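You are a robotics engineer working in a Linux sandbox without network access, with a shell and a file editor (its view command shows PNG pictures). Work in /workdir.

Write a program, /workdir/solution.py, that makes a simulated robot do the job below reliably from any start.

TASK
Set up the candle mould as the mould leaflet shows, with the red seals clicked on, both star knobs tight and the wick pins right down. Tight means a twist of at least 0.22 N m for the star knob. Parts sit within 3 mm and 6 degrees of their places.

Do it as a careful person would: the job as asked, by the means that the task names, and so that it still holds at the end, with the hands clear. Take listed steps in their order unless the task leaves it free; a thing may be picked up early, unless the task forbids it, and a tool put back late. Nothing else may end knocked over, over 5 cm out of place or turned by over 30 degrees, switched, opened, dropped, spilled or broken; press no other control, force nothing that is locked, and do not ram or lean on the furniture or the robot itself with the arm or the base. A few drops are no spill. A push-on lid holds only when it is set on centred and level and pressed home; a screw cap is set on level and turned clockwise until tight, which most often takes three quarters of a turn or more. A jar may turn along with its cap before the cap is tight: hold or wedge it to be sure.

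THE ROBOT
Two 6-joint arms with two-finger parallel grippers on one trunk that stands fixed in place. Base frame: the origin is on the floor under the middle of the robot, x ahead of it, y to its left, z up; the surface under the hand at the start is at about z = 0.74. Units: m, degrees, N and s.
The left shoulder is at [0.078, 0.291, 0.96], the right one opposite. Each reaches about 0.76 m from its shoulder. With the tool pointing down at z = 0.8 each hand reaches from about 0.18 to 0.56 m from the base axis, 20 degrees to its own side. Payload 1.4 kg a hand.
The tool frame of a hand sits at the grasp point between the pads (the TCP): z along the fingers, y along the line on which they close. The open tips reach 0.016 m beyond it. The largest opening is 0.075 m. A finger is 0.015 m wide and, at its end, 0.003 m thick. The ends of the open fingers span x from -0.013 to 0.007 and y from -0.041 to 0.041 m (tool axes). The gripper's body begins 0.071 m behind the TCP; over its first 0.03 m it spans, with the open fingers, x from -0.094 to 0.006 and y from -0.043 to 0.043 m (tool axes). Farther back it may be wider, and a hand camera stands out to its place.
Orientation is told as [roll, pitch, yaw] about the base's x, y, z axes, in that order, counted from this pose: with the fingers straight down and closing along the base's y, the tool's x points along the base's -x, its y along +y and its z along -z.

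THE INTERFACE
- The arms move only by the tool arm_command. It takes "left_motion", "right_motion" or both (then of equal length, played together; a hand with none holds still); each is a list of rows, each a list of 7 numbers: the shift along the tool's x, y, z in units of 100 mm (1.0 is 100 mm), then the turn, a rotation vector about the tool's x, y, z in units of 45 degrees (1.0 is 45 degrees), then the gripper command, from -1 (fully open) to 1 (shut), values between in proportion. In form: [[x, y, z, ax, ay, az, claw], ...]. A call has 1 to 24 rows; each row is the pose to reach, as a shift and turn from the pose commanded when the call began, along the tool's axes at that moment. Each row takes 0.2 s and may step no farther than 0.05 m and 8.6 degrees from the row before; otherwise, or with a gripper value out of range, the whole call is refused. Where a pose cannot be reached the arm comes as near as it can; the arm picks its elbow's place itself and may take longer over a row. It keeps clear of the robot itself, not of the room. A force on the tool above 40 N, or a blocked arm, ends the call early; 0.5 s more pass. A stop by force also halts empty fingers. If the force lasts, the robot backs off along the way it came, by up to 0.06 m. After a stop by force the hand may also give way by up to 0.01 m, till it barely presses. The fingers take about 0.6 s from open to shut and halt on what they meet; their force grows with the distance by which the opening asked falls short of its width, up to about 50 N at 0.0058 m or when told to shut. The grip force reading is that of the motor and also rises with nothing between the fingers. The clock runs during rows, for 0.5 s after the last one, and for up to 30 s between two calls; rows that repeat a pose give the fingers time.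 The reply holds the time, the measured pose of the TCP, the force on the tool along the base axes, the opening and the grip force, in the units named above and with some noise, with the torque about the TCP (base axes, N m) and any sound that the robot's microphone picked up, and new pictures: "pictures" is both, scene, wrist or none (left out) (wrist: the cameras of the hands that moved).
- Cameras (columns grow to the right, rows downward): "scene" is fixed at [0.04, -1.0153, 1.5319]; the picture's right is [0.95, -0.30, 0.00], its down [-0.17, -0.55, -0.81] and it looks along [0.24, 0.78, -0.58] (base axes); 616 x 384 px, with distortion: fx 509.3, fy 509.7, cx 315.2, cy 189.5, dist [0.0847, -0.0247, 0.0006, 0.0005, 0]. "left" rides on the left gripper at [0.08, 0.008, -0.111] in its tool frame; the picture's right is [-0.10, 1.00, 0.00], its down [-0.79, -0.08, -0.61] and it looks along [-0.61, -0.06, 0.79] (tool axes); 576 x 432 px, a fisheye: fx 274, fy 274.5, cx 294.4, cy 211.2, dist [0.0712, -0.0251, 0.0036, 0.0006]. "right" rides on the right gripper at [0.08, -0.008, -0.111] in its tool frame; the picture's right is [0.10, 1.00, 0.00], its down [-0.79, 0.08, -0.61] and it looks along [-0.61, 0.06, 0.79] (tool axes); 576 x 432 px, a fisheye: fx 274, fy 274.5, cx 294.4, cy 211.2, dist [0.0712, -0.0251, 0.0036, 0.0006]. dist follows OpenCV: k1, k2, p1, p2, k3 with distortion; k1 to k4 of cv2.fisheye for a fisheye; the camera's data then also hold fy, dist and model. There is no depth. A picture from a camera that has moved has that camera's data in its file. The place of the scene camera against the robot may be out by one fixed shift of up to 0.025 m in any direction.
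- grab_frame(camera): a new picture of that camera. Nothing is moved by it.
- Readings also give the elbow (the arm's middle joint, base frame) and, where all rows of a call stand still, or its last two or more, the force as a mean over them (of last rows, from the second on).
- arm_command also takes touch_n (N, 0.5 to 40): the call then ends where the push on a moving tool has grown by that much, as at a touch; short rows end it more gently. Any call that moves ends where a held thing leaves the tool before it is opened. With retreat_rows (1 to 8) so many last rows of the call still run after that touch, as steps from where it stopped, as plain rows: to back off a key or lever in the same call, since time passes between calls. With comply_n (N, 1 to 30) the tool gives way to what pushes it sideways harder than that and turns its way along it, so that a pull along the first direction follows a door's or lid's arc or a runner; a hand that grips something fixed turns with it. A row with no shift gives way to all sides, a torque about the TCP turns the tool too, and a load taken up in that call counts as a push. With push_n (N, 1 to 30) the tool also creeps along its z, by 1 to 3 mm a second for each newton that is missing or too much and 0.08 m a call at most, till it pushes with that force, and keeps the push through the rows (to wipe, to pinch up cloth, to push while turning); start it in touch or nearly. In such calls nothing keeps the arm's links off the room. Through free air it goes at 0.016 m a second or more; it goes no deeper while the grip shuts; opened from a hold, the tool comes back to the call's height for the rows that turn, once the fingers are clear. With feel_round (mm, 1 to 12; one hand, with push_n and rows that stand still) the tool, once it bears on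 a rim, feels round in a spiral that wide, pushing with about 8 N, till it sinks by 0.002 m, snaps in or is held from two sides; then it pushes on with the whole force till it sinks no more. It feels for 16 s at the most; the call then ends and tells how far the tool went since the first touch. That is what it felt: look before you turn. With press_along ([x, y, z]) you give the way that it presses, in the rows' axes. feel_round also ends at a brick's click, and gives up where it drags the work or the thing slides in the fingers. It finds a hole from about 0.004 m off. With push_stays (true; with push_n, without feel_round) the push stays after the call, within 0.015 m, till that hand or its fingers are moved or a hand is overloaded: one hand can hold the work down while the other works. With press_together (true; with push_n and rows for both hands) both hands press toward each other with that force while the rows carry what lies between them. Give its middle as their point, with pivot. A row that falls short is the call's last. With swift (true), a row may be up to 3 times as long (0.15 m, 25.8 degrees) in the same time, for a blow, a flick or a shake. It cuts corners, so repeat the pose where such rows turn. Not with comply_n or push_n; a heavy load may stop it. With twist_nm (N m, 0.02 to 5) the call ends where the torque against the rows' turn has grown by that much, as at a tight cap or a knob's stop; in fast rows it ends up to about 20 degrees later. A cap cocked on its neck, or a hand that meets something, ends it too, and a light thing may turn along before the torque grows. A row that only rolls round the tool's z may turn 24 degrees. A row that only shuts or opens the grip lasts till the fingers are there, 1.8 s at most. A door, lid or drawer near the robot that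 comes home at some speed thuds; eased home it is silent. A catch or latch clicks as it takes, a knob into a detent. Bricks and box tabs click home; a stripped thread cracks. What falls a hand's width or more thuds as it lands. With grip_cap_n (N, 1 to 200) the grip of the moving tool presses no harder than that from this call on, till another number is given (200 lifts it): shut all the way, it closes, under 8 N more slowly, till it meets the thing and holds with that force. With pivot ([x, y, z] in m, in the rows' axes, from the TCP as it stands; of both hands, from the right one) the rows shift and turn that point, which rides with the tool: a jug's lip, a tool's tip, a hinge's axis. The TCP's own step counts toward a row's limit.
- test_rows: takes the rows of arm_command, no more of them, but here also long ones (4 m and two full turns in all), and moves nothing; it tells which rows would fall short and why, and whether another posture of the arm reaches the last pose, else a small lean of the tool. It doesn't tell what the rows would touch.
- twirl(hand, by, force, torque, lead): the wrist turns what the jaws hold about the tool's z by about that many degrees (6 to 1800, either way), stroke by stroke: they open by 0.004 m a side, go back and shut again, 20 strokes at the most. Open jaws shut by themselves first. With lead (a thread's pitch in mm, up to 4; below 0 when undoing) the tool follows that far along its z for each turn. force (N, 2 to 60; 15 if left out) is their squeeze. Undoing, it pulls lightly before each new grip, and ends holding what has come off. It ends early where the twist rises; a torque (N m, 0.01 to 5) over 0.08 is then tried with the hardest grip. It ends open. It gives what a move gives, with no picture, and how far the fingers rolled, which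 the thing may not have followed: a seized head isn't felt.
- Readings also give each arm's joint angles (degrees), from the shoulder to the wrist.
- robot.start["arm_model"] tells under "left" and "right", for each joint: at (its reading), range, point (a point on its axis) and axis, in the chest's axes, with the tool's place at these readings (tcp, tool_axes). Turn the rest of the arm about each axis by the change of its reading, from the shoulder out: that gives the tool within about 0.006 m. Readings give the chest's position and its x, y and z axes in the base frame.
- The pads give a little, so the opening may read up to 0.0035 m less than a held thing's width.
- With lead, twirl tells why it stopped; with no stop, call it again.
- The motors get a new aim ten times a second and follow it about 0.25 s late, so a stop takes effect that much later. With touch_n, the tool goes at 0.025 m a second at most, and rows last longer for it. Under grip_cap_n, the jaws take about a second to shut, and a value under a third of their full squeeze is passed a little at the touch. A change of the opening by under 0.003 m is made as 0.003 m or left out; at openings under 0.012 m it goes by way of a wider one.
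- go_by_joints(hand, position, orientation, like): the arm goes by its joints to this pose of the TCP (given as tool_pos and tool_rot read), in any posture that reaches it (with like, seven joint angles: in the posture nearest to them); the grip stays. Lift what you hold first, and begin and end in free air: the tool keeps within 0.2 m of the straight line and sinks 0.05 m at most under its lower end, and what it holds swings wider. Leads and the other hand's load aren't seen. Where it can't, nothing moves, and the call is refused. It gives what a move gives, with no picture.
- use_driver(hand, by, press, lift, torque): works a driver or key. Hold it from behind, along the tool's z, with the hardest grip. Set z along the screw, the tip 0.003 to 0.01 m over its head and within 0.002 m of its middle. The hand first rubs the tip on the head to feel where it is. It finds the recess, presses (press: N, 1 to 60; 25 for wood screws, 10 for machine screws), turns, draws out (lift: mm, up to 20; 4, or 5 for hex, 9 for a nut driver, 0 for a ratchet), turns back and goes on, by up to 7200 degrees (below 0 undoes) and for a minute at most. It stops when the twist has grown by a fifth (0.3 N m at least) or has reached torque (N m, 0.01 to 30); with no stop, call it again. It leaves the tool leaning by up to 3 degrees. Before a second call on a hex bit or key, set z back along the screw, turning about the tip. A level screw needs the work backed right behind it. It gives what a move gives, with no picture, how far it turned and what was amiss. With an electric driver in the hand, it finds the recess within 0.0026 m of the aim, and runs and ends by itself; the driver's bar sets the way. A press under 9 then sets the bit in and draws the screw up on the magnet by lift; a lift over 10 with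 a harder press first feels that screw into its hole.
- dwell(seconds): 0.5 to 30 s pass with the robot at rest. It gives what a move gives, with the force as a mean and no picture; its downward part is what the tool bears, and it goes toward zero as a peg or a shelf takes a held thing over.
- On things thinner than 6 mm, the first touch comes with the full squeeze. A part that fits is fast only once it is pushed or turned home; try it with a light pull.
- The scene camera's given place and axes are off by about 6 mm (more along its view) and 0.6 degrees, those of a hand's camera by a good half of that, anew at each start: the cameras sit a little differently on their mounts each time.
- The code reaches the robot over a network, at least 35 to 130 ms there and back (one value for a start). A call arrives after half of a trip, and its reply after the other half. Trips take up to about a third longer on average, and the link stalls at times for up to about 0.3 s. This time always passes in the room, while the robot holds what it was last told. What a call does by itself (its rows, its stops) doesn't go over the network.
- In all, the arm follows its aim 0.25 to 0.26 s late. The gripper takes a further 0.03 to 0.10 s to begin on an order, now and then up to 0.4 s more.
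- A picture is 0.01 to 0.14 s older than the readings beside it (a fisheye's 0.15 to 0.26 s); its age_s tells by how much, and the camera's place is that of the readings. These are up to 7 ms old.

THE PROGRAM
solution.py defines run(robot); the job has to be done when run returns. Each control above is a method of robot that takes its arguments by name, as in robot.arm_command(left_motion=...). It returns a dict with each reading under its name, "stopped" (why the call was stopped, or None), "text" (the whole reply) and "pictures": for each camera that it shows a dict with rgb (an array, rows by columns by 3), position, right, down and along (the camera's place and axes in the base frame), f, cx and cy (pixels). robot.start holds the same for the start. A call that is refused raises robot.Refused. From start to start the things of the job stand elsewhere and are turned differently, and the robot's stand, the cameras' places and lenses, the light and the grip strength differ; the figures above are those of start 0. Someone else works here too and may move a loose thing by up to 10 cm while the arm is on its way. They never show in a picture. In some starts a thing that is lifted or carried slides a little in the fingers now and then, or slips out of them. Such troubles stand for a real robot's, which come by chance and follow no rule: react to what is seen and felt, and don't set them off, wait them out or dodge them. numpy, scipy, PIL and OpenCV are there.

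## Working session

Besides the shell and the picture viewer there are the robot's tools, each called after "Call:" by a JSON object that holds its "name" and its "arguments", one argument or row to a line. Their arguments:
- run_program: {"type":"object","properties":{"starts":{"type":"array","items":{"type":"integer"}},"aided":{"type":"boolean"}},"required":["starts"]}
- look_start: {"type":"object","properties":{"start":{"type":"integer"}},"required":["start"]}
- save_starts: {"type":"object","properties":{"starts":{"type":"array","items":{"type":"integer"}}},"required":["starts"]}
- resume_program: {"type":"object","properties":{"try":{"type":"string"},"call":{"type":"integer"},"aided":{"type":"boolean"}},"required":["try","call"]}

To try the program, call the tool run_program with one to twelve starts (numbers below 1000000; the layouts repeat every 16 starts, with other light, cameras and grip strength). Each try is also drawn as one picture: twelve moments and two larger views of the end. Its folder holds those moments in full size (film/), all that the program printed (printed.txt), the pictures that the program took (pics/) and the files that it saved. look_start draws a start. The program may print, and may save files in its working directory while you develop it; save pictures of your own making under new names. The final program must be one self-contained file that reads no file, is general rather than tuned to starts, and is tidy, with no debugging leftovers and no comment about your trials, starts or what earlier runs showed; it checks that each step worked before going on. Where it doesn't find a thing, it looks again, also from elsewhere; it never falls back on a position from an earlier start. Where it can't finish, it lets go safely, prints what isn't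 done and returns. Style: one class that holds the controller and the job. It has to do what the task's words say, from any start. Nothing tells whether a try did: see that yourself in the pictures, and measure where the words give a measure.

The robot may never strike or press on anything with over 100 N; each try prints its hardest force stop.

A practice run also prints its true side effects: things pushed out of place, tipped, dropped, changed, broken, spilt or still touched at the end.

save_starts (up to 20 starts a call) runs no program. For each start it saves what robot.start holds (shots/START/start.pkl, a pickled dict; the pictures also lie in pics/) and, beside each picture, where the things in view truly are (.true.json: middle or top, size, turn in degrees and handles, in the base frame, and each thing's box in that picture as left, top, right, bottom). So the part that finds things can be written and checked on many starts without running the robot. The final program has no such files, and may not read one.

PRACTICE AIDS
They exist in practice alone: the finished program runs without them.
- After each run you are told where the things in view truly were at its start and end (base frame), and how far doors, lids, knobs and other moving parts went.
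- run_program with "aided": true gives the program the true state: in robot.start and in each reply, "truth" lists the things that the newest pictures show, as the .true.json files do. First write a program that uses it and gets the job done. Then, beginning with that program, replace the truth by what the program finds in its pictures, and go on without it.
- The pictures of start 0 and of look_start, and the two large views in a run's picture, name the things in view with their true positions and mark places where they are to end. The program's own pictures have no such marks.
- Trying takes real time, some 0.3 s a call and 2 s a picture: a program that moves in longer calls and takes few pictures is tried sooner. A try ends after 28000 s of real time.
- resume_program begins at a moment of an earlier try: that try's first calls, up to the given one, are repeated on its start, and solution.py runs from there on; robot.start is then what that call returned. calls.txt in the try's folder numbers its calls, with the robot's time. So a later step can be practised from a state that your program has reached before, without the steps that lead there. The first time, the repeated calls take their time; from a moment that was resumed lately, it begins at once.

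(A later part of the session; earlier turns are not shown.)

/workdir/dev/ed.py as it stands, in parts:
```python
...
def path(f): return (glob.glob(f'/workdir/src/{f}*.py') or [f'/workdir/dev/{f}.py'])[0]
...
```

Call:
{"name": "run_program", "arguments": {
  "starts": [100,101,102,103,104,105,106,107,108,109,110,111],
  "aided": false
}}

```text
start 100: the program ran to its end; ended at 982 s after 490 calls; force stops 0; side effects: none; picture: runs/035_start100/film.png
truly, at the start (base frame, m): mould tube middle [0.561, -0.182, 0.78], turned -97.0 degrees; wick pin middle [0.559, -0.444, 0.811], turned -87.0 degrees; mould tube middle [0.306, -0.283, 0.78], turned -37.0 degrees; wick pin middle [0.56, -0.491, 0.811], turned -87.0 degrees; pouring plate middle [0.302, -0.091, 0.747], turned -90.0 degrees; wick bar middle [0.319, -0.452, 0.746], turned 84.0 degrees; mould seal middle [0.418, 0.042, 0.75], turned 39.0 degrees; star knob middle [0.548, -0.348, 0.75], turned -112.0 degrees; mould seal middle [0.532, -0.07, 0.75], turned 79.0 degrees; star knob middle [0.373, -0.453, 0.75], turned -95.0 degrees; mould base middle [0.435, -0.225, 0.806], turned -90.0 degrees; pin block middle [0.56, -0.467, 0.762], turned -87.0 degrees; brass link middle [0.513, 0.313, 0.76], turned -90.0 degrees; brass link middle [0.513, 0.357, 0.76], turned -90.0 degrees
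truly, at the end (base frame, m): mould tube middle [0.435, -0.195, 0.794], turned -126.0 degrees; wick pin middle [0.435, -0.254, 0.825], turned -61.0 degrees; mould tube middle [0.435, -0.255, 0.794], turned 7.0 degrees; wick pin middle [0.435, -0.194, 0.825], turned -46.0 degrees; pouring plate middle [0.435, -0.224, 0.842], turned -90.0 degrees; wick bar middle [0.435, -0.224, 0.866], turned -90.0 degrees; mould seal middle [0.435, -0.255, 0.764], turned 39.0 degrees; star knob middle [0.435, -0.132, 0.85], turned -179.0 degrees; mould seal middle [0.435, -0.195, 0.764], turned 19.0 degrees; star knob middle [0.435, -0.318, 0.85], turned -99.0 degrees; scrap tray middle [0.42, -0.66, 0.752], turned -90.0 degrees; brass link middle [0.513, 0.357, 0.76], turned -90.0 degrees; wing nut middle [0.46, -0.776, 0.885], turned -90.0 degrees; mould base middle [0.435, -0.225, 0.806], turned -90.0 degrees; brass link middle [0.513, 0.313, 0.76], turned -90.0 degrees; pin block middle [0.56, -0.467, 0.762], turned -87.0 degrees
Trying again: the seal is not where it was.
The candle mould is set up.

start 101: the program ran to its end; ended at 964 s after 476 calls; force stops 0; side effects: none; picture: runs/035_start101/film.png
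truly, at the start (base frame, m): mould tube middle [0.554, 0.018, 0.78], turned 177.0 degrees; wick pin middle [0.563, -0.378, 0.811], turned -91.0 degrees; mould tube middle [0.551, -0.169, 0.78], turned -17.0 degrees; wick pin middle [0.56, -0.425, 0.811], turned -91.0 degrees; pouring plate middle [0.3, -0.059, 0.747], turned 60.0 degrees; wick bar middle [0.325, -0.332, 0.746], turned -94.0 degrees; mould seal middle [0.305, 0.095, 0.75], turned -57.0 degrees; star knob middle [0.543, -0.311, 0.75], turned -68.0 degrees; mould seal middle [0.451, -0.001, 0.75], turned -95.0 degrees; star knob middle [0.417, -0.431, 0.75], turned 174.0 degrees; brass link middle [0.513, 0.407, 0.76], turned -90.0 degrees; brass link middle [0.513, 0.363, 0.76], turned -90.0 degrees; scrap tray middle [0.42, -0.61, 0.752], turned -90.0 degrees; wing nut middle [0.46, -0.726, 0.885], turned -90.0 degrees; brass link middle [0.585, 0.407, 0.76], turned -90.0 degrees; brass link middle [0.585, 0.363, 0.76], turned -90.0 degrees
truly, at the end (base frame, m): mould tube middle [0.435, -0.145, 0.794], turned 151.0 degrees; wick pin middle [0.435, -0.205, 0.825], turned -62.0 degrees; mould tube middle [0.435, -0.205, 0.794], turned 105.0 degrees; wick pin middle [0.434, -0.145, 0.825], turned -60.0 degrees; pouring plate middle [0.436, -0.176, 0.842], turned 90.0 degrees; wick bar middle [0.434, -0.175, 0.866], turned 90.0 degrees; star knob middle [0.435, -0.082, 0.85], turned -14.0 degrees; star knob middle [0.435, -0.268, 0.85], turned -159.0 degrees; scrap tray middle [0.42, -0.61, 0.752], turned -90.0 degrees; wing nut middle [0.46, -0.726, 0.885], turned -90.0 degrees; brass link middle [0.513, 0.407, 0.76], turned -90.0 degrees; brass link middle [0.513, 0.363, 0.76], turned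 -90.0 degrees; pin block middle [0.562, -0.401, 0.762], turned -91.0 degrees
The candle mould is set up.

start 102: the program ran to its end; ended at 1048 s after 497 calls; force stops 0; side effects: none; picture: runs/035_start102/film.png
truly, at the start (base frame, m): mould tube middle [0.521, 0.03, 0.78], turned -89.0 degrees; wick pin middle [0.579, -0.158, 0.811], turned -90.0 degrees; mould tube middle [0.594, 0.116, 0.78], turned -38.0 degrees; wick pin middle [0.577, -0.205, 0.811], turned -90.0 degrees; pouring plate middle [0.267, 0.143, 0.747], turned 93.0 degrees; wick bar middle [0.399, -0.393, 0.746], turned -12.0 degrees; mould seal middle [0.48, 0.219, 0.75], turned -70.0 degrees; star knob middle [0.446, -0.237, 0.75], turned -106.0 degrees; mould seal middle [0.389, 0.124, 0.75], turned 86.0 degrees; star knob middle [0.334, -0.186, 0.75], turned -127.0 degrees; scrap tray middle [0.42, -0.51, 0.752], turned -90.0 degrees; wing nut middle [0.46, -0.626, 0.885], turned -90.0 degrees; brass link middle [0.513, 0.463, 0.76], turned -90.0 degrees; brass link middle [0.513, 0.507, 0.76], turned -90.0 degrees; mould base middle [0.435, -0.075, 0.806], turned -90.0 degrees; brass link middle [0.585, 0.463, 0.76], turned -90.0 degrees
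truly, at the end (base frame, m): mould tube middle [0.434, -0.045, 0.794], turned -104.0 degrees; wick pin middle [0.435, -0.044, 0.825], turned -76.0 degrees; mould tube middle [0.435, -0.105, 0.794], turned -77.0 degrees; wick pin middle [0.435, -0.104, 0.825], turned -73.0 degrees; pouring plate middle [0.435, -0.075, 0.842], turned 90.0 degrees; wick bar middle [0.435, -0.075, 0.866], turned 90.0 degrees; mould seal middle [0.435, -0.045, 0.764], turned 139.0 degrees; star knob middle [0.435, -0.168, 0.85], turned -71.0 degrees; mould seal middle [0.435, -0.105, 0.764], turned 101.0 degrees; star knob middle [0.434, 0.018, 0.85], turned 156.0 degrees; wing nut middle [0.46, -0.626, 0.885], turned -90.0 degrees; scrap tray middle [0.42, -0.51, 0.752], turned -90.0 degrees; brass link middle [0.513, 0.463, 0.76], turned -90.0 degrees; brass link middle [0.513, 0.507, 0.76], turned -90.0 degrees; reed cap middle [0.46, -0.755, 0.863], turned -90.0 degrees; rusty reed middle [0.46, -0.755, 0.815], turned -90.0 degrees
Trying again: the pouring plate is not where it was.
The candle mould is set up.

start 103: the program ran to its end; ended at 1011 s after 533 calls; force stops 0; side effects: none; picture: runs/035_start103/film.png
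truly, at the start (base frame, m): mould tube middle [0.616, -0.061, 0.78], turned 150.0 degrees; wick pin middle [0.616, -0.236, 0.811], turned -117.0 degrees; mould tube middle [0.395, -0.118, 0.78], turned 119.0 degrees; wick pin middle [0.594, -0.277, 0.811], turned -117.0 degrees; pouring plate middle [0.311, -0.037, 0.747], turned -92.0 degrees; wick bar middle [0.399, -0.302, 0.746], turned 119.0 degrees; mould seal middle [0.567, 0.156, 0.75], turned -179.0 degrees; star knob middle [0.529, -0.24, 0.75], turned -94.0 degrees; mould seal middle [0.482, 0.096, 0.75], turned -143.0 degrees; star knob middle [0.525, -0.335, 0.75], turned -67.0 degrees; scrap tray middle [0.47, -0.51, 0.752], turned -90.0 degrees; mould base middle [0.485, -0.075, 0.806], turned -90.0 degrees; reed cap middle [0.51, -0.755, 0.863], turned -90.0 degrees; rusty reed middle [0.51, -0.755, 0.815], turned -90.0 degrees; loom beater middle [0.51, -0.755, 0.813], turned -90.0 degrees
truly, at the end (base frame, m): mould tube middle [0.487, -0.044, 0.794], turned -122.0 degrees; wick pin middle [0.488, -0.044, 0.825], turned -92.0 degrees; mould tube middle [0.486, -0.105, 0.794], turned -160.0 degrees; wick pin middle [0.487, -0.104, 0.825], turned -89.0 degrees; pouring plate middle [0.487, -0.075, 0.842], turned -91.0 degrees; wick bar middle [0.487, -0.074, 0.866], turned -91.0 degrees; mould seal middle [0.487, -0.045, 0.764], turned 135.0 degrees; star knob middle [0.487, 0.018, 0.85], turned -155.0 degrees; mould seal middle [0.486, -0.105, 0.764], turned -98.0 degrees; star knob middle [0.485, -0.168, 0.85], turned -44.0 degrees; wing nut middle [0.51, -0.626, 0.885], turned -90.0 degrees; scrap tray middle [0.47, -0.51, 0.752], turned -90.0 degrees; brass link middle [0.563, 0.463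, 0.76], turned -90.0 degrees; brass link middle [0.563, 0.507, 0.76], turned -90.0 degrees; reed cap middle [0.51, -0.755, 0.863], turned -90.0 degrees
The candle mould is set up.

start 104: the program ran to its end; ended at 956 s after 471 calls; force stops 0; side effects: none; picture: runs/035_start104/film.png
truly, at the start (base frame, m): mould tube middle [0.479, 0.095, 0.78], turned 162.0 degrees; wick pin middle [0.51, -0.295, 0.811], turned -81.0 degrees; mould tube middle [0.482, -0.069, 0.78], turned 22.0 degrees; wick pin middle [0.515, -0.341, 0.811], turned -81.0 degrees; pouring plate middle [0.298, 0.194, 0.747], turned 95.0 degrees; wick bar middle [0.257, -0.216, 0.746], turned -108.0 degrees; mould seal middle [0.393, 0.054, 0.75], turned 99.0 degrees; star knob middle [0.472, -0.19, 0.75], turned -99.0 degrees; mould seal middle [0.287, -0.057, 0.75], turned -22.0 degrees; star knob middle [0.434, -0.325, 0.75], turned -92.0 degrees; mould base middle [0.385, -0.125, 0.806], turned -90.0 degrees; pin block middle [0.512, -0.318, 0.762], turned -81.0 degrees; brass link middle [0.463, 0.413, 0.76], turned -90.0 degrees; mould leaflet middle [0.678, -0.219, 0.873], turned -85.0 degrees; brass link middle [0.463, 0.457, 0.76], turned -90.0 degrees; brass link middle [0.535, 0.413, 0.76], turned -90.0 degrees
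truly, at the end (base frame, m): mould tube middle [0.385, -0.095, 0.794], turned 110.0 degrees; wick pin middle [0.384, -0.094, 0.825], turned -44.0 degrees; mould tube middle [0.385, -0.155, 0.794], turned 94.0 degrees; wick pin middle [0.384, -0.154, 0.825], turned -61.0 degrees; pouring plate middle [0.385, -0.125, 0.842], turned 90.0 degrees; wick bar middle [0.384, -0.124, 0.866], turned -90.0 degrees; star knob middle [0.385, -0.218, 0.85], turned -86.0 degrees; star knob middle [0.385, -0.032, 0.85], turned -29.0 degrees; wing nut middle [0.41, -0.676, 0.885], turned -90.0 degrees; scrap tray middle [0.37, -0.56, 0.752], turned -90.0 degrees; brass link middle [0.463, 0.457, 0.76], turned -90.0 degrees; brass link middle [0.463, 0.413, 0.76], turned -90.0 degrees; pin block middle [0.512, -0.318, 0.762], turned -80.0 degrees; brass link middle [0.535, 0.457, 0.76], turned -90.0 degrees; brass link middle [0.535, 0.413, 0.76], turned -90.0 degrees; reed cap middle [0.41, -0.805, 0.863], turned -90.0 degrees
The candle mould is set up.

start 105: the program ran to its end; ended at 979 s after 481 calls; force stops 0; side effects: none; picture: runs/035_start105/film.png
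truly, at the start (base frame, m): mould tube middle [0.536, 0.156, 0.78], turned -94.0 degrees; wick pin middle [0.573, -0.237, 0.811], turned -102.0 degrees; mould tube middle [0.543, -0.092, 0.78], turned -104.0 degrees; wick pin middle [0.561, -0.282, 0.811], turned -102.0 degrees; pouring plate middle [0.294, -0.249, 0.747], turned 91.0 degrees; wick bar middle [0.303, 0.011, 0.746], turned 81.0 degrees; mould seal middle [0.439, 0.165, 0.75], turned -102.0 degrees; star knob middle [0.364, -0.234, 0.75], turned -92.0 degrees; mould seal middle [0.52, 0.026, 0.75], turned -93.0 degrees; star knob middle [0.467, -0.294, 0.75], turned -112.0 degrees; wing nut middle [0.46, -0.626, 0.885], turned -90.0 degrees; scrap tray middle [0.42, -0.51, 0.752], turned -90.0 degrees; mould base middle [0.435, -0.075, 0.806], turned -90.0 degrees; reed cap middle [0.46, -0.755, 0.863], turned -90.0 degrees; rusty reed middle [0.46, -0.755, 0.815], turned -90.0 degrees; loom beater middle [0.46, -0.755, 0.813], turned -90.0 degrees
truly, at the end (base frame, m): mould tube middle [0.435, -0.045, 0.794], turned -124.0 degrees; wick pin middle [0.436, -0.044, 0.825], turned -81.0 degrees; mould tube middle [0.434, -0.105, 0.794], turned -49.0 degrees; wick pin middle [0.435, -0.104, 0.825], turned -74.0 degrees; pouring plate middle [0.436, -0.075, 0.842], turned 90.0 degrees; wick bar middle [0.436, -0.074, 0.866], turned 90.0 degrees; star knob middle [0.435, 0.018, 0.85], turned -59.0 degrees; mould seal middle [0.435, -0.105, 0.764], turned -5.0 degrees; star knob middle [0.435, -0.168, 0.85], turned -55.0 degrees; wing nut middle [0.46, -0.626, 0.885], turned -90.0 degrees; scrap tray middle [0.42, -0.51, 0.752], turned -90.0 degrees; reed cap middle [0.46, -0.755, 0.863],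 turned -90.0 degrees; rusty reed middle [0.46, -0.755, 0.815], turned -90.0 degrees
The candle mould is set up.

start 106: the program ran to its end; ended at 1003 s after 505 calls; force stops 0; side effects: none; picture: runs/035_start106/film.png
truly, at the start (base frame, m): mould tube middle [0.603, -0.068, 0.78], turned 105.0 degrees; wick pin middle [0.597, -0.386, 0.811], turned -90.0 degrees; mould tube middle [0.624, -0.173, 0.78], turned -151.0 degrees; wick pin middle [0.595, -0.433, 0.811], turned -90.0 degrees; pouring plate middle [0.307, -0.086, 0.747], turned 89.0 degrees; wick bar middle [0.386, -0.151, 0.746], turned 88.0 degrees; mould seal middle [0.446, 0.053, 0.75], turned -107.0 degrees; star knob middle [0.416, -0.43, 0.75], turned -89.0 degrees; mould seal middle [0.485, -0.043, 0.75], turned -29.0 degrees; star knob middle [0.496, -0.429, 0.75], turned -96.0 degrees; scrap tray middle [0.47, -0.66, 0.752], turned -90.0 degrees; brass link middle [0.563, 0.313, 0.76], turned -90.0 degrees; wing nut middle [0.51, -0.776, 0.885], turned -90.0 degrees; brass link middle [0.563, 0.357, 0.76], turned -90.0 degrees; mould base middle [0.485, -0.225, 0.806], turned -90.0 degrees; pin block middle [0.596, -0.41, 0.762], turned -90.0 degrees
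truly, at the end (base frame, m): mould tube middle [0.485, -0.195, 0.794], turned 47.0 degrees; wick pin middle [0.486, -0.194, 0.825], turned -64.0 degrees; mould tube middle [0.485, -0.255, 0.794], turned -121.0 degrees; wick pin middle [0.486, -0.254, 0.825], turned -29.0 degrees; pouring plate middle [0.486, -0.226, 0.842], turned 90.0 degrees; wick bar middle [0.486, -0.224, 0.866], turned 90.0 degrees; mould seal middle [0.485, -0.195, 0.764], turned 150.0 degrees; star knob middle [0.486, -0.132, 0.85], turned 15.0 degrees; mould seal middle [0.485, -0.255, 0.764], turned -120.0 degrees; star knob middle [0.485, -0.318, 0.85], turned -8.0 degrees; scrap tray middle [0.47, -0.66, 0.752], turned -90.0 degrees; brass link middle [0.563, 0.357, 0.76], turned -90.0 degrees
The candle mould is set up.

start 107: the program ran to its end; ended at 990 s after 491 calls; force stops 0; side effects: none; picture: runs/035_start107/film.png
truly, at the start (base frame, m): mould tube middle [0.284, -0.15, 0.78], turned 67.0 degrees; wick pin middle [0.546, -0.313, 0.811], turned -101.0 degrees; mould tube middle [0.546, -0.094, 0.78], turned -80.0 degrees; wick pin middle [0.536, -0.359, 0.811], turned -101.0 degrees; pouring plate middle [0.287, 0.075, 0.747], turned 88.0 degrees; wick bar middle [0.256, -0.29, 0.746], turned 126.0 degrees; mould seal middle [0.498, 0.027, 0.75], turned 16.0 degrees; star knob middle [0.471, -0.324, 0.75], turned -60.0 degrees; mould seal middle [0.425, -0.038, 0.75], turned -84.0 degrees; star knob middle [0.331, -0.488, 0.75], turned -103.0 degrees; mould base middle [0.385, -0.225, 0.806], turned -90.0 degrees; pin block middle [0.541, -0.336, 0.762], turned -101.0 degrees; brass link middle [0.463, 0.313, 0.76], turned -90.0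 degrees; mould leaflet middle [0.71, -0.241, 0.873], turned -93.0 degrees; brass link middle [0.463, 0.357, 0.76], turned -90.0 degrees; brass link middle [0.535, 0.313, 0.76], turned -90.0 degrees
truly, at the end (base frame, m): mould tube middle [0.385, -0.194, 0.794], turned -31.0 degrees; wick pin middle [0.386, -0.254, 0.825], turned -96.0 degrees; mould tube middle [0.386, -0.254, 0.794], turned 165.0 degrees; wick pin middle [0.386, -0.194, 0.825], turned -74.0 degrees; pouring plate middle [0.386, -0.225, 0.842], turned 90.0 degrees; wick bar middle [0.386, -0.224, 0.866], turned -90.0 degrees; mould seal middle [0.386, -0.195, 0.764], turned -73.0 degrees; star knob middle [0.386, -0.132, 0.85], turned -144.0 degrees; mould seal middle [0.385, -0.255, 0.764], turned -87.0 degrees; star knob middle [0.385, -0.318, 0.85], turned -58.0 degrees; scrap tray middle [0.37, -0.66, 0.752], turned -90.0 degrees; brass link middle [0.463, 0.357, 0.76], turned -90.0 degrees; brass link middle [0.463, 0.313, 0.76], turned -90.0 degrees; wing nut middle [0.41, -0.776, 0.885], turned -90.0 degrees; mould base middle [0.385, -0.225, 0.806], turned -90.0 degrees; peg block middle [0.535, 0.452, 0.751], turned -90.0 degrees
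Trying again: the right arm did not arrive: stopped in row 10 (right hand): the held thing left the tool; the commanded pose is now the measured one.
The candle mould is set up.

start 108: the program ran to its end; ended at 996 s after 494 calls; force stops 0; side effects: none; picture: runs/035_start108/film.png
truly, at the start (base frame, m): mould tube middle [0.513, 0.103, 0.78], turned -175.0 degrees; wick pin middle [0.569, -0.258, 0.811], turned -101.0 degrees; mould tube middle [0.575, 0.002, 0.78], turned -127.0 degrees; wick pin middle [0.558, -0.304, 0.811], turned -101.0 degrees; pouring plate middle [0.279, -0.029, 0.747], turned -111.0 degrees; wick bar middle [0.332, -0.324, 0.746], turned 122.0 degrees; mould seal middle [0.385, 0.187, 0.75], turned 129.0 degrees; star knob middle [0.539, -0.123, 0.75], turned -22.0 degrees; mould seal middle [0.435, 0.081, 0.75], turned 32.0 degrees; star knob middle [0.507, -0.371, 0.75], turned -118.0 degrees; scrap tray middle [0.42, -0.51, 0.752], turned -90.0 degrees; wing nut middle [0.46, -0.626, 0.885], turned -90.0 degrees; mould base middle [0.435, -0.075, 0.806], turned -90.0 degrees; reed cap middle [0.46, -0.755, 0.863], turned -90.0 degrees; pin block middle [0.563, -0.281, 0.762], turned -101.0 degrees; rusty reed middle [0.46, -0.755, 0.815], turned -90.0 degrees
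truly, at the end (base frame, m): mould tube middle [0.434, -0.044, 0.794], turned 166.0 degrees; wick pin middle [0.435, -0.046, 0.825], turned -78.0 degrees; mould tube middle [0.435, -0.105, 0.794], turned -120.0 degrees; wick pin middle [0.435, -0.105, 0.825], turned -73.0 degrees; pouring plate middle [0.434, -0.076, 0.842], turned -90.0 degrees; wick bar middle [0.435, -0.076, 0.866], turned -90.0 degrees; mould seal middle [0.435, -0.045, 0.764], turned -30.0 degrees; star knob middle [0.434, 0.018, 0.85], turned -178.0 degrees; mould seal middle [0.435, -0.105, 0.764], turned -59.0 degrees; star knob middle [0.435, -0.168, 0.85], turned -100.0 degrees; wing nut middle [0.46, -0.626, 0.885], turned -90.0 degrees; scrap tray middle [0.42, -0.51, 0.752], turned -90.0 degrees; brass link middle [0.513, 0.463, 0.76], turned -90.0 degrees; brass link middle [0.513, 0.507, 0.76], turned -90.0 degrees; reed cap middle [0.46, -0.755, 0.863], turned -90.0 degrees; rusty reed middle [0.46, -0.755, 0.815], turned -90.0 degrees
Trying again: the right arm did not arrive: stopped in row 5 (right hand): the held thing left the tool; the commanded pose is now the measured one.
The candle mould is set up.

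start 109: the program ran to its end; ended at 1014 s after 478 calls; force stops 0; side effects: none; picture: runs/035_start109/film.png
truly, at the start (base frame, m): mould tube middle [0.299, -0.174, 0.78], turned 57.0 degrees; wick pin middle [0.524, -0.372, 0.811], turned -111.0 degrees; mould tube middle [0.351, 0.075, 0.78], turned 138.0 degrees; wick pin middle [0.506, -0.415, 0.811], turned -111.0 degrees; pouring plate middle [0.232, 0.021, 0.747], turned -93.0 degrees; wick bar middle [0.531, -0.188, 0.746], turned -84.0 degrees; mould seal middle [0.497, 0.083, 0.75], turned 79.0 degrees; star knob middle [0.394, -0.362, 0.75], turned -82.0 degrees; mould seal middle [0.329, -0.089, 0.75], turned -67.0 degrees; star knob middle [0.544, -0.498, 0.75], turned 27.0 degrees; scrap tray middle [0.42, -0.61, 0.752], turned -90.0 degrees; wing nut middle [0.46, -0.726, 0.885], turned -90.0 degrees; pin block middle [0.515, -0.394, 0.762], turned -111.0 degrees; mould base middle [0.435, -0.175, 0.806], turned -90.0 degrees; brass link middle [0.513, 0.363, 0.76], turned -90.0 degrees; brass link middle [0.513, 0.407, 0.76], turned -90.0 degrees
truly, at the end (base frame, m): mould tube middle [0.435, -0.145, 0.794], turned -4.0 degrees; wick pin middle [0.434, -0.204, 0.825], turned -77.0 degrees; mould tube middle [0.434, -0.205, 0.794], turned -76.0 degrees; wick pin middle [0.435, -0.144, 0.825], turned -60.0 degrees; pouring plate middle [0.435, -0.175, 0.842], turned -90.0 degrees; wick bar middle [0.435, -0.174, 0.866], turned 90.0 degrees; mould seal middle [0.435, -0.145, 0.764], turned -29.0 degrees; star knob middle [0.435, -0.268, 0.85], turned -28.0 degrees; mould seal middle [0.435, -0.205, 0.764], turned -155.0 degrees; star knob middle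 [0.435, -0.082, 0.85], turned 46.0 degrees; scrap tray middle [0.42, -0.61, 0.752], turned -90.0 degrees; wing nut middle [0.46, -0.726, 0.885], turned -90.0 degrees; pin block middle [0.516, -0.393, 0.762], turned -111.0 degrees; brass link middle [0.513, 0.407, 0.76], turned -90.0 degrees; brass link middle [0.513, 0.363, 0.76], turned -90.0 degrees
Trying again: the seal has turned in the fingers.
The candle mould is set up.

start 110: the program ran to its end; ended at 1082 s after 537 calls; force stops 0; side effects: none; picture: runs/035_start110/film.png
truly, at the start (base frame, m): mould tube middle [0.557, 0.082, 0.78], turned -138.0 degrees; wick pin middle [0.506, -0.422, 0.811], turned -67.0 degrees; mould tube middle [0.288, -0.19, 0.78], turned 179.0 degrees; wick pin middle [0.523, -0.465, 0.811], turned -67.0 degrees; pouring plate middle [0.311, 0.015, 0.747], turned -80.0 degrees; wick bar middle [0.29, -0.355, 0.746], turned -128.0 degrees; mould seal middle [0.54, -0.007, 0.75], turned -154.0 degrees; star knob middle [0.552, -0.289, 0.75], turned -101.0 degrees; mould seal middle [0.44, -0.009, 0.75], turned -147.0 degrees; star knob middle [0.433, -0.34, 0.75], turned -95.0 degrees; scrap tray middle [0.42, -0.61, 0.752], turned -90.0 degrees; wing nut middle [0.46, -0.726, 0.885], turned -90.0 degrees; pin block middle [0.514, -0.443, 0.762], turned -67.0 degrees; mould base middle [0.435, -0.175, 0.806], turned -90.0 degrees; brass link middle [0.513, 0.363, 0.76], turned -90.0 degrees; brass link middle [0.513, 0.407, 0.76], turned -90.0 degrees
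truly, at the end (base frame, m): mould tube middle [0.436, -0.145, 0.794], turned -165.0 degrees; wick pin middle [0.435, -0.204, 0.825], turned -57.0 degrees; mould tube middle [0.434, -0.206, 0.794], turned -171.0 degrees; wick pin middle [0.435, -0.144, 0.825], turned -34.0 degrees; pouring plate middle [0.436, -0.174, 0.842], turned -90.0 degrees; wick bar middle [0.434, -0.174, 0.866], turned -90.0 degrees; star knob middle [0.434, -0.268, 0.85], turned 151.0 degrees; star knob middle [0.435, -0.082, 0.85], turned -48.0 degrees; scrap tray middle [0.42, -0.61, 0.752], turned -90.0 degrees; wing nut middle [0.46, -0.726, 0.885], turned -90.0 degrees; brass link middle [0.513, 0.407, 0.76], turned -90.0 degrees; pin block middle [0.515, -0.444, 0.762], turned -66.0 degrees; brass link middle [0.513, 0.363, 0.76], turned -90.0 degrees
Trying again: the seal does not show in the fingers.
Trying again: the right arm did not arrive: it fell short.
The candle mould is set up.

start 111: the program ran to its end; ended at 975 s after 481 calls; force stops 0; side effects: none; picture: runs/035_start111/film.png
truly, at the start (base frame, m): mould tube middle [0.484, 0.117, 0.78], turned 32.0 degrees; wick pin middle [0.49, -0.246, 0.811], turned -101.0 degrees; mould tube middle [0.269, -0.208, 0.78], turned 81.0 degrees; wick pin middle [0.48, -0.292, 0.811], turned -101.0 degrees; pouring plate middle [0.278, -0.014, 0.747], turned -94.0 degrees; wick bar middle [0.199, 0.066, 0.746], turned 100.0 degrees; mould seal middle [0.294, 0.152, 0.75], turned -61.0 degrees; star knob middle [0.326, -0.304, 0.75], turned -64.0 degrees; mould seal middle [0.367, 0.099, 0.75], turned -79.0 degrees; star knob middle [0.533, -0.416, 0.75], turned 38.0 degrees; mould base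 middle [0.385, -0.125, 0.806], turned -90.0 degrees; pin block middle [0.485, -0.269, 0.762], turned -101.0 degrees; mould leaflet middle [0.669, -0.12, 0.873], turned -83.0 degrees; brass link middle [0.463, 0.413, 0.76], turned -90.0 degrees; brass link middle [0.463, 0.457, 0.76], turned -90.0 degrees; brass link middle [0.535, 0.413, 0.76], turned -90.0 degrees
truly, at the end (base frame, m): mould tube middle [0.386, -0.095, 0.794], turned -26.0 degrees; wick pin middle [0.386, -0.155, 0.825], turned -64.0 degrees; mould tube middle [0.386, -0.155, 0.794], turned 62.0 degrees; wick pin middle [0.386, -0.094, 0.825], turned -73.0 degrees; pouring plate middle [0.386, -0.125, 0.842], turned -90.0 degrees; wick bar middle [0.386, -0.124, 0.866], turned 90.0 degrees; star knob middle [0.385, -0.218, 0.85], turned -73.0 degrees; star knob middle [0.385, -0.032, 0.85], turned -47.0 degrees; wing nut middle [0.41, -0.676, 0.885], turned -90.0 degrees; scrap tray middle [0.37, -0.56, 0.752], turned -90.0 degrees; brass link middle [0.463, 0.413, 0.76], turned -90.0 degrees; brass link middle [0.535, 0.457, 0.76], turned -90.0 degrees; brass link middle [0.535, 0.413, 0.76], turned -90.0 degrees; link block middle [0.535, 0.435, 0.751], turned -90.0 degrees; pin block middle [0.486, -0.269, 0.762], turned -100.0 degrees; reed cap middle [0.41, -0.805, 0.863], turned -90.0 degrees
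The candle mould is set up.
```

```bash
cd /workdir; md5sum solution.py dev/solution_final_v8.py; ls runs/035_start100 runs/035_start100/film; for d in runs/035_start1*; do echo "== $d"; cat $d/printed.txt; done; sed -n 1,12p runs/035_start100/calls.txt | cut -c1-300
```

```text
b22eaa685806d387377909fd6bbf66ae  solution.py
b22eaa685806d387377909fd6bbf66ae  dev/solution_final_v8.py
runs/035_start100:
calls.txt
film
film.png
pics
printed.txt
solution.py

runs/035_start100/film:
00_0s.png
01_39s.png
02_62s.png
03_124s.png
04_181s.png
05_254s.png
06_314s.png
07_432s.png
08_601s.png
09_789s.png
10_876s.png
11_982s.png
== runs/035_start100
Trying again: the seal is not where it was.
The candle mould is set up.
== runs/035_start101
The candle mould is set up.
== runs/035_start102
Trying again: the pouring plate is not where it was.
The candle mould is set up.
== runs/035_start103
The candle mould is set up.
== runs/035_start104
The candle mould is set up.
== runs/035_start105
The candle mould is set up.
== runs/035_start106
The candle mould is set up.
== runs/035_start107
Trying again: the right arm did not arrive: stopped in row 10 (right hand): the held thing left the tool; the commanded pose is now the measured one.
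The candle mould is set up.
== runs/035_start108
Trying again: the right arm did not arrive: stopped in row 5 (right hand): the held thing left the tool; the commanded pose is now the measured one.
The candle mould is set up.
== runs/035_start109
Trying again: the seal has turned in the fingers.
The candle mould is set up.
== runs/035_start110
Trying again: the seal does not show in the fingers.
Trying again: the right arm did not arrive: it fell short.
The candle mould is set up.
== runs/035_start111
The candle mould is set up.
1 5.5 s arm_command
2 6.2 s arm_command
3 7.2 s arm_command
4 9.6 s arm_command
5 10.3 s arm_command
6 13.7 s arm_command
7 14.4 s arm_command
8 18.2 s arm_command
9 18.9 s arm_command
10 21.3 s arm_command
11 22.1 s arm_command
12 25.0 s arm_command
```

View /workdir/runs/035_start110/film.png

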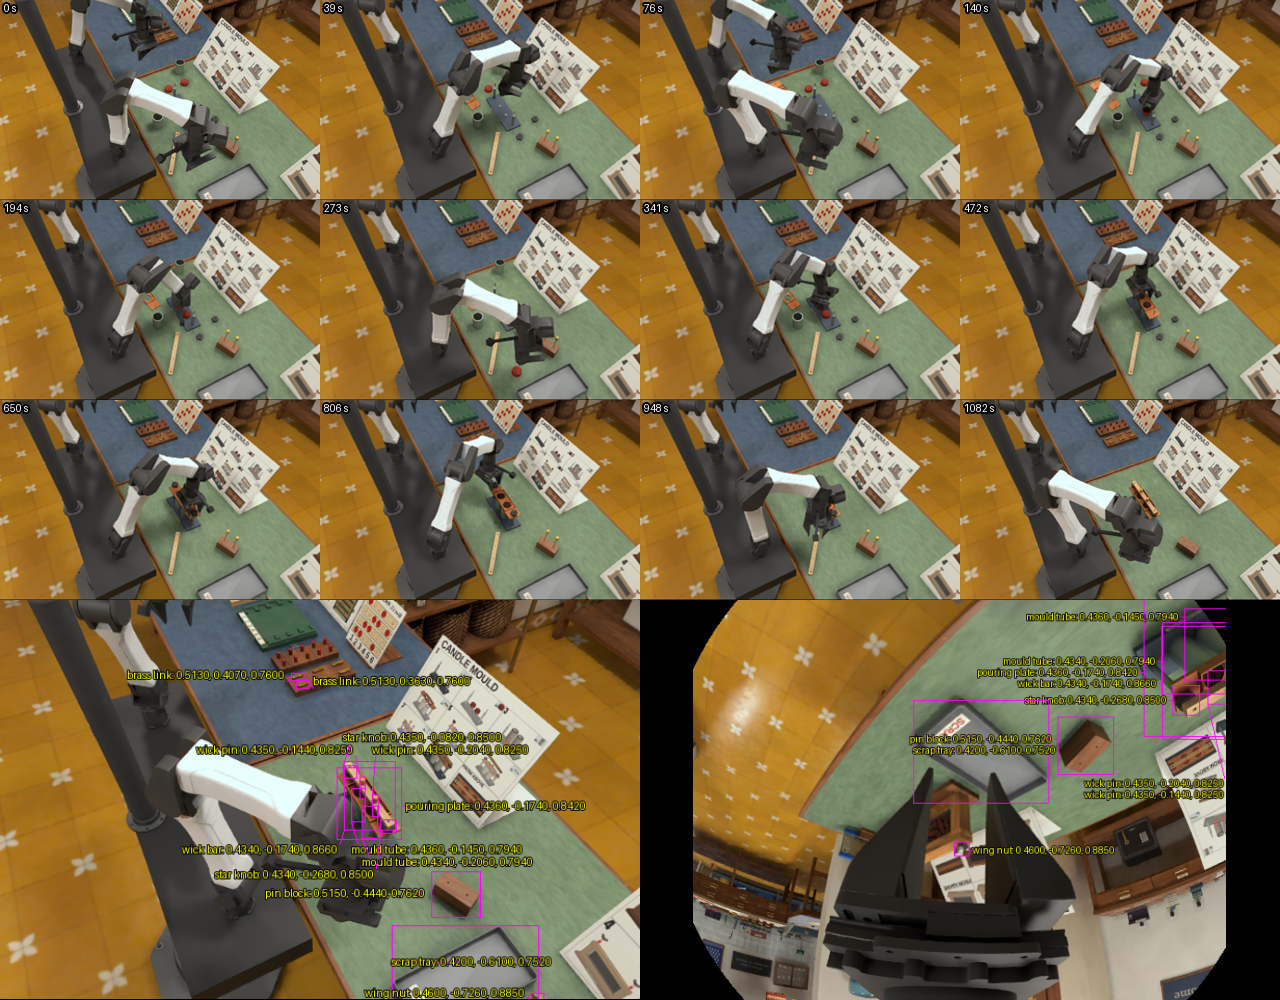

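```bash
cd /workdir; ls runs/035_start101/pics | head -8; ls runs/035_start101/pics | wc -l; python3 - <<'E'
import glob,re,json,os
import numpy as np, cv2
# for every try: the hand picture with the most red seal pixels low over the base, before the first tube goes on
tiles=[]
for d in sorted(glob.glob('runs/035_start1*')):
    fs=sorted(glob.glob(d+'/film/*.png'))
    print(d,[os.path.basename(f) for f in fs][3:8], len(glob.glob(d+'/pics/*')))
E
cat runs/035_start101/pics/$(ls runs/035_start101/pics | grep json | sed -n 30p) | head -40
```

```text
000_left.json
000_left.png
000_right.json
000_right.png
000_scene.json
000_scene.png
005_right.json
005_right.png
238
runs/035_start100 ['03_124s.png', '04_181s.png', '05_254s.png', '06_314s.png', '07_432s.png'] 246
runs/035_start101 ['03_117s.png', '04_168s.png', '05_214s.png', '06_299s.png', '07_381s.png'] 238
runs/035_start102 ['03_128s.png', '04_193s.png', '05_240s.png', '06_336s.png', '07_420s.png'] 254
runs/035_start103 ['03_125s.png', '04_179s.png', '05_252s.png', '06_313s.png', '07_431s.png'] 284
runs/035_start104 ['03_112s.png', '04_168s.png', '05_209s.png', '06_298s.png', '07_383s.png'] 232
runs/035_start105 ['03_121s.png', '04_175s.png', '05_222s.png', '06_315s.png', '07_400s.png'] 242
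runs/035_start106 ['03_129s.png', '04_181s.png', '05_251s.png', '06_320s.png', '07_448s.png'] 268
runs/035_start107 ['03_117s.png', '04_170s.png', '05_236s.png', '06_297s.png', '07_426s.png'] 232
runs/035_start108 ['03_118s.png', '04_184s.png', '05_231s.png', '06_326s.png', '07_412s.png'] 238
runs/035_start109 ['03_128s.png', '04_184s.png', '05_240s.png', '06_341s.png', '07_425s.png'] 226
runs/035_start110 ['03_140s.png', '04_194s.png', '05_273s.png', '06_341s.png', '07_472s.png'] 270
runs/035_start111 ['03_126s.png', '04_185s.png', '05_235s.png', '06_328s.png', '07_409s.png'] 230
{"position": [0.3492, -0.1, 0.8816], "right": [0.4363, 0.8998, 0.0008], "down": [0.649, -0.3153, 0.6924], "along": [0.6233, -0.3015, -0.7215], "f": 274.0, "cx": 294.4, "cy": 211.2, "fy": 274.5, "dist": [0.0712, -0.0251, 0.0036, 0.0006], "model": "fisheye", "age_s": 0.193}
```

View /workdir/runs/035_start107/film.png

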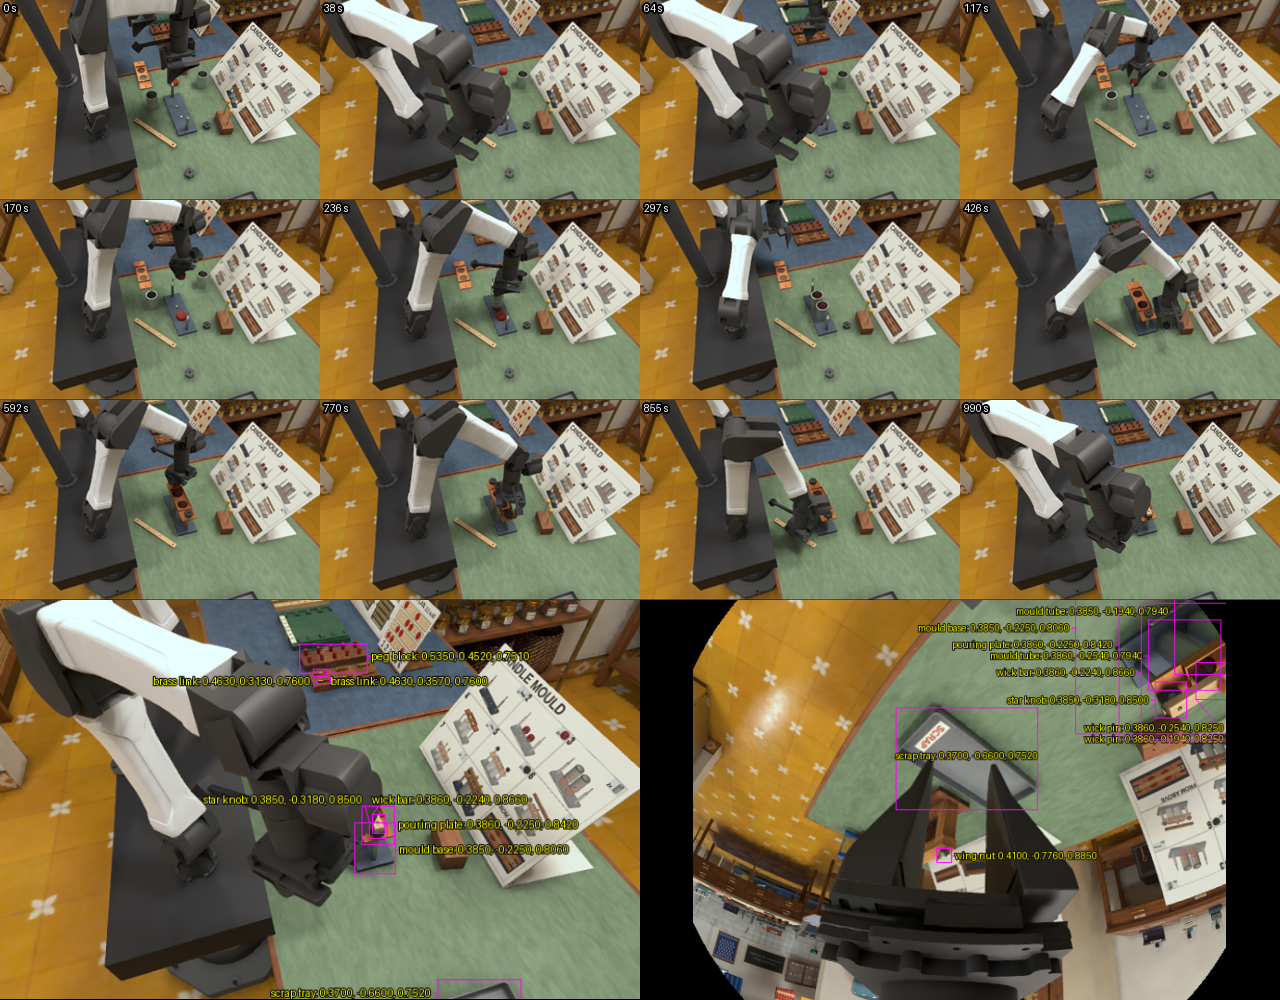

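View /workdir/runs/035_start108/film.png

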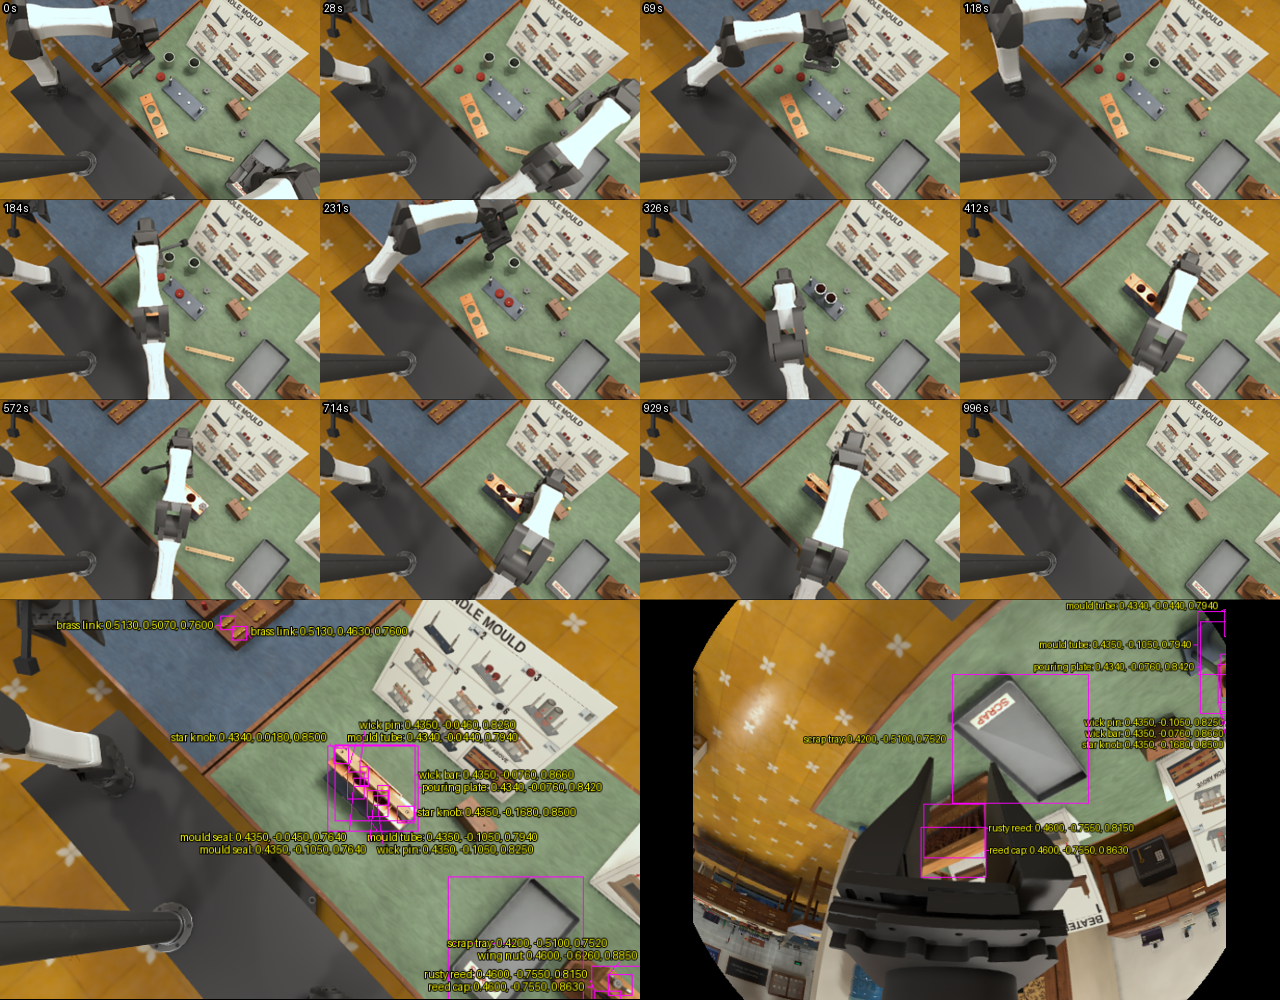

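```bash
cd /workdir; grep -v "arm_command$" runs/035_start107/calls.txt runs/035_start108/calls.txt | grep -i "left the" | cut -c1-200; grep -vh "arm_command$" runs/035_start107/calls.txt | cut -c1-140 | head -8
python3 - <<'E'
import glob,json,os
import numpy as np, cv2
def red(im):
    b,g,r=[im[...,i].astype(int) for i in range(3)]
    return (r>2.0*g)&(r>70)&(np.abs(g-b)<0.5*g+8)
base={100:(.435,-.225),101:(.435,-.175),102:(.435,-.075),103:(.485,-.075),104:(.385,-.125),105:(.435,-.075),106:(.485,-.225),107:(.385,-.225),108:(.435,-.075),109:(.435,-.175),110:(.435,-.175),111:(.385,-.125)}
rows=[]
for s in (101,104,105,110,111,109):
    d=f'runs/035_start{s}'
    fs=[f for f in sorted(glob.glob(d+'/pics/*.png')) if 'scene' not in f]
    best=[]
    for f in fs:
        j=json.load(open(f[:-4]+'.json')); p=np.array(j['position']); a=np.array(j['along'])
        hit=p+a*(0.76-p[2])/a[2]
        if np.hypot(*(hit[:2]-base[s]))<0.09:
            im=cv2.imread(f); best.append((f,red(im).sum()))
    mx=max(n for _,n in best)
    keep=[f for f,n in best if n>0.3*mx]
    f=keep[-1]
    im=cv2.imread(f)[20:400,80:510]
    cv2.putText(im,f'{s} {os.path.basename(f)}',(5,20),0,0.6,(0,255,255),2); rows.append(im)
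cv2.imwrite('v/seals035.png',np.vstack([np.hstack(rows[:3]),np.hstack(rows[3:])]))
E
```

```text
(no output)
```

View /workdir/v/seals035.png

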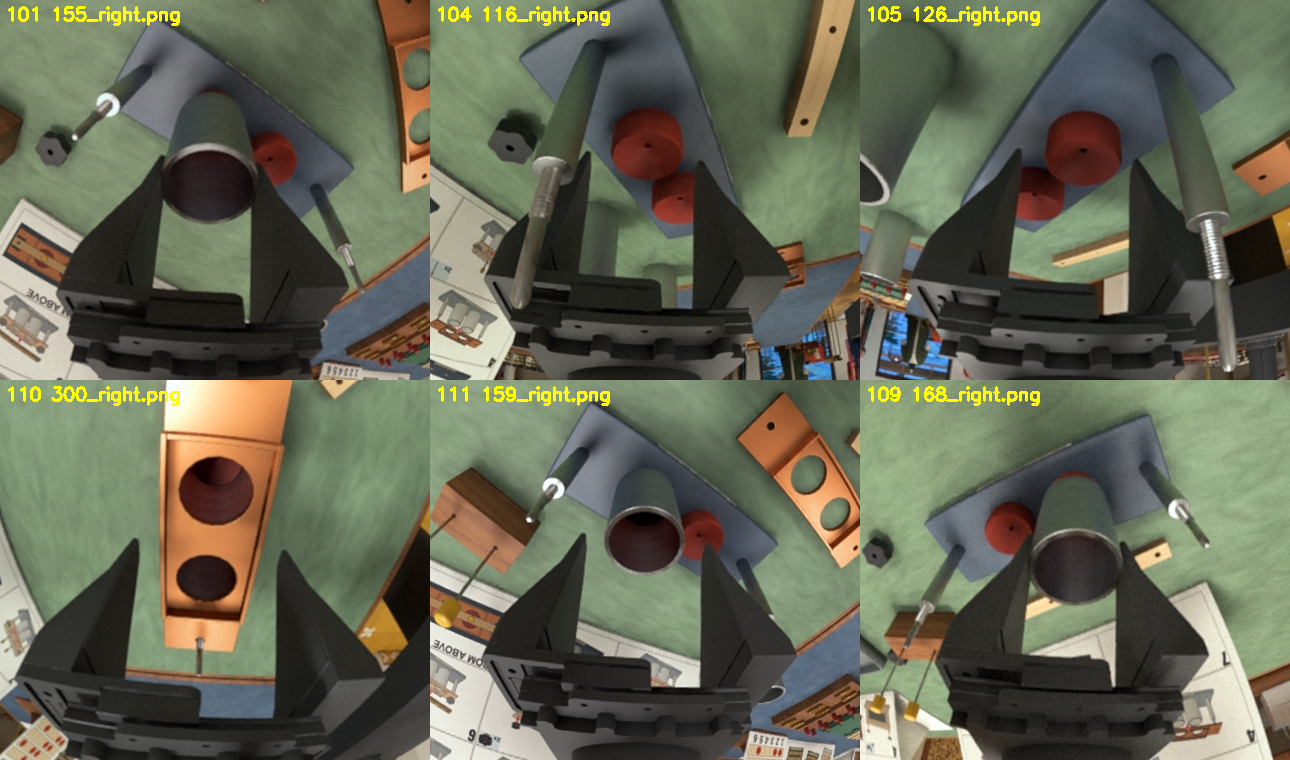

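```bash
cd /workdir; python3 - <<'E'
import glob,os
import numpy as np, cv2
def sheet(s,lo,hi,out,cols=10,w=160):
    fs=[f for f in sorted(glob.glob(f'runs/035_start{s}/pics/*.png')) if 'scene' not in f and lo<=int(os.path.basename(f)[:3])<=hi]
    t=[]
    for f in fs:
        im=cv2.resize(cv2.imread(f)[40:380,100:490],(w,int(w*340/390)),interpolation=cv2.INTER_AREA)
        cv2.putText(im,os.path.basename(f)[:5],(3,13),0,0.45,(0,255,255),1); t.append(im)
    while len(t)%cols: t.append(t[0]*0)
    cv2.imwrite(out,np.vstack([np.hstack(t[i:i+cols]) for i in range(0,len(t),cols)]))
sheet(107,45,999,'v/s107.png',12,130)
sheet(108,45,999,'v/s108.png',12,130)
sheet(110,45,215,'v/s110.png',9,170)
E
```

```text
(no output)
```

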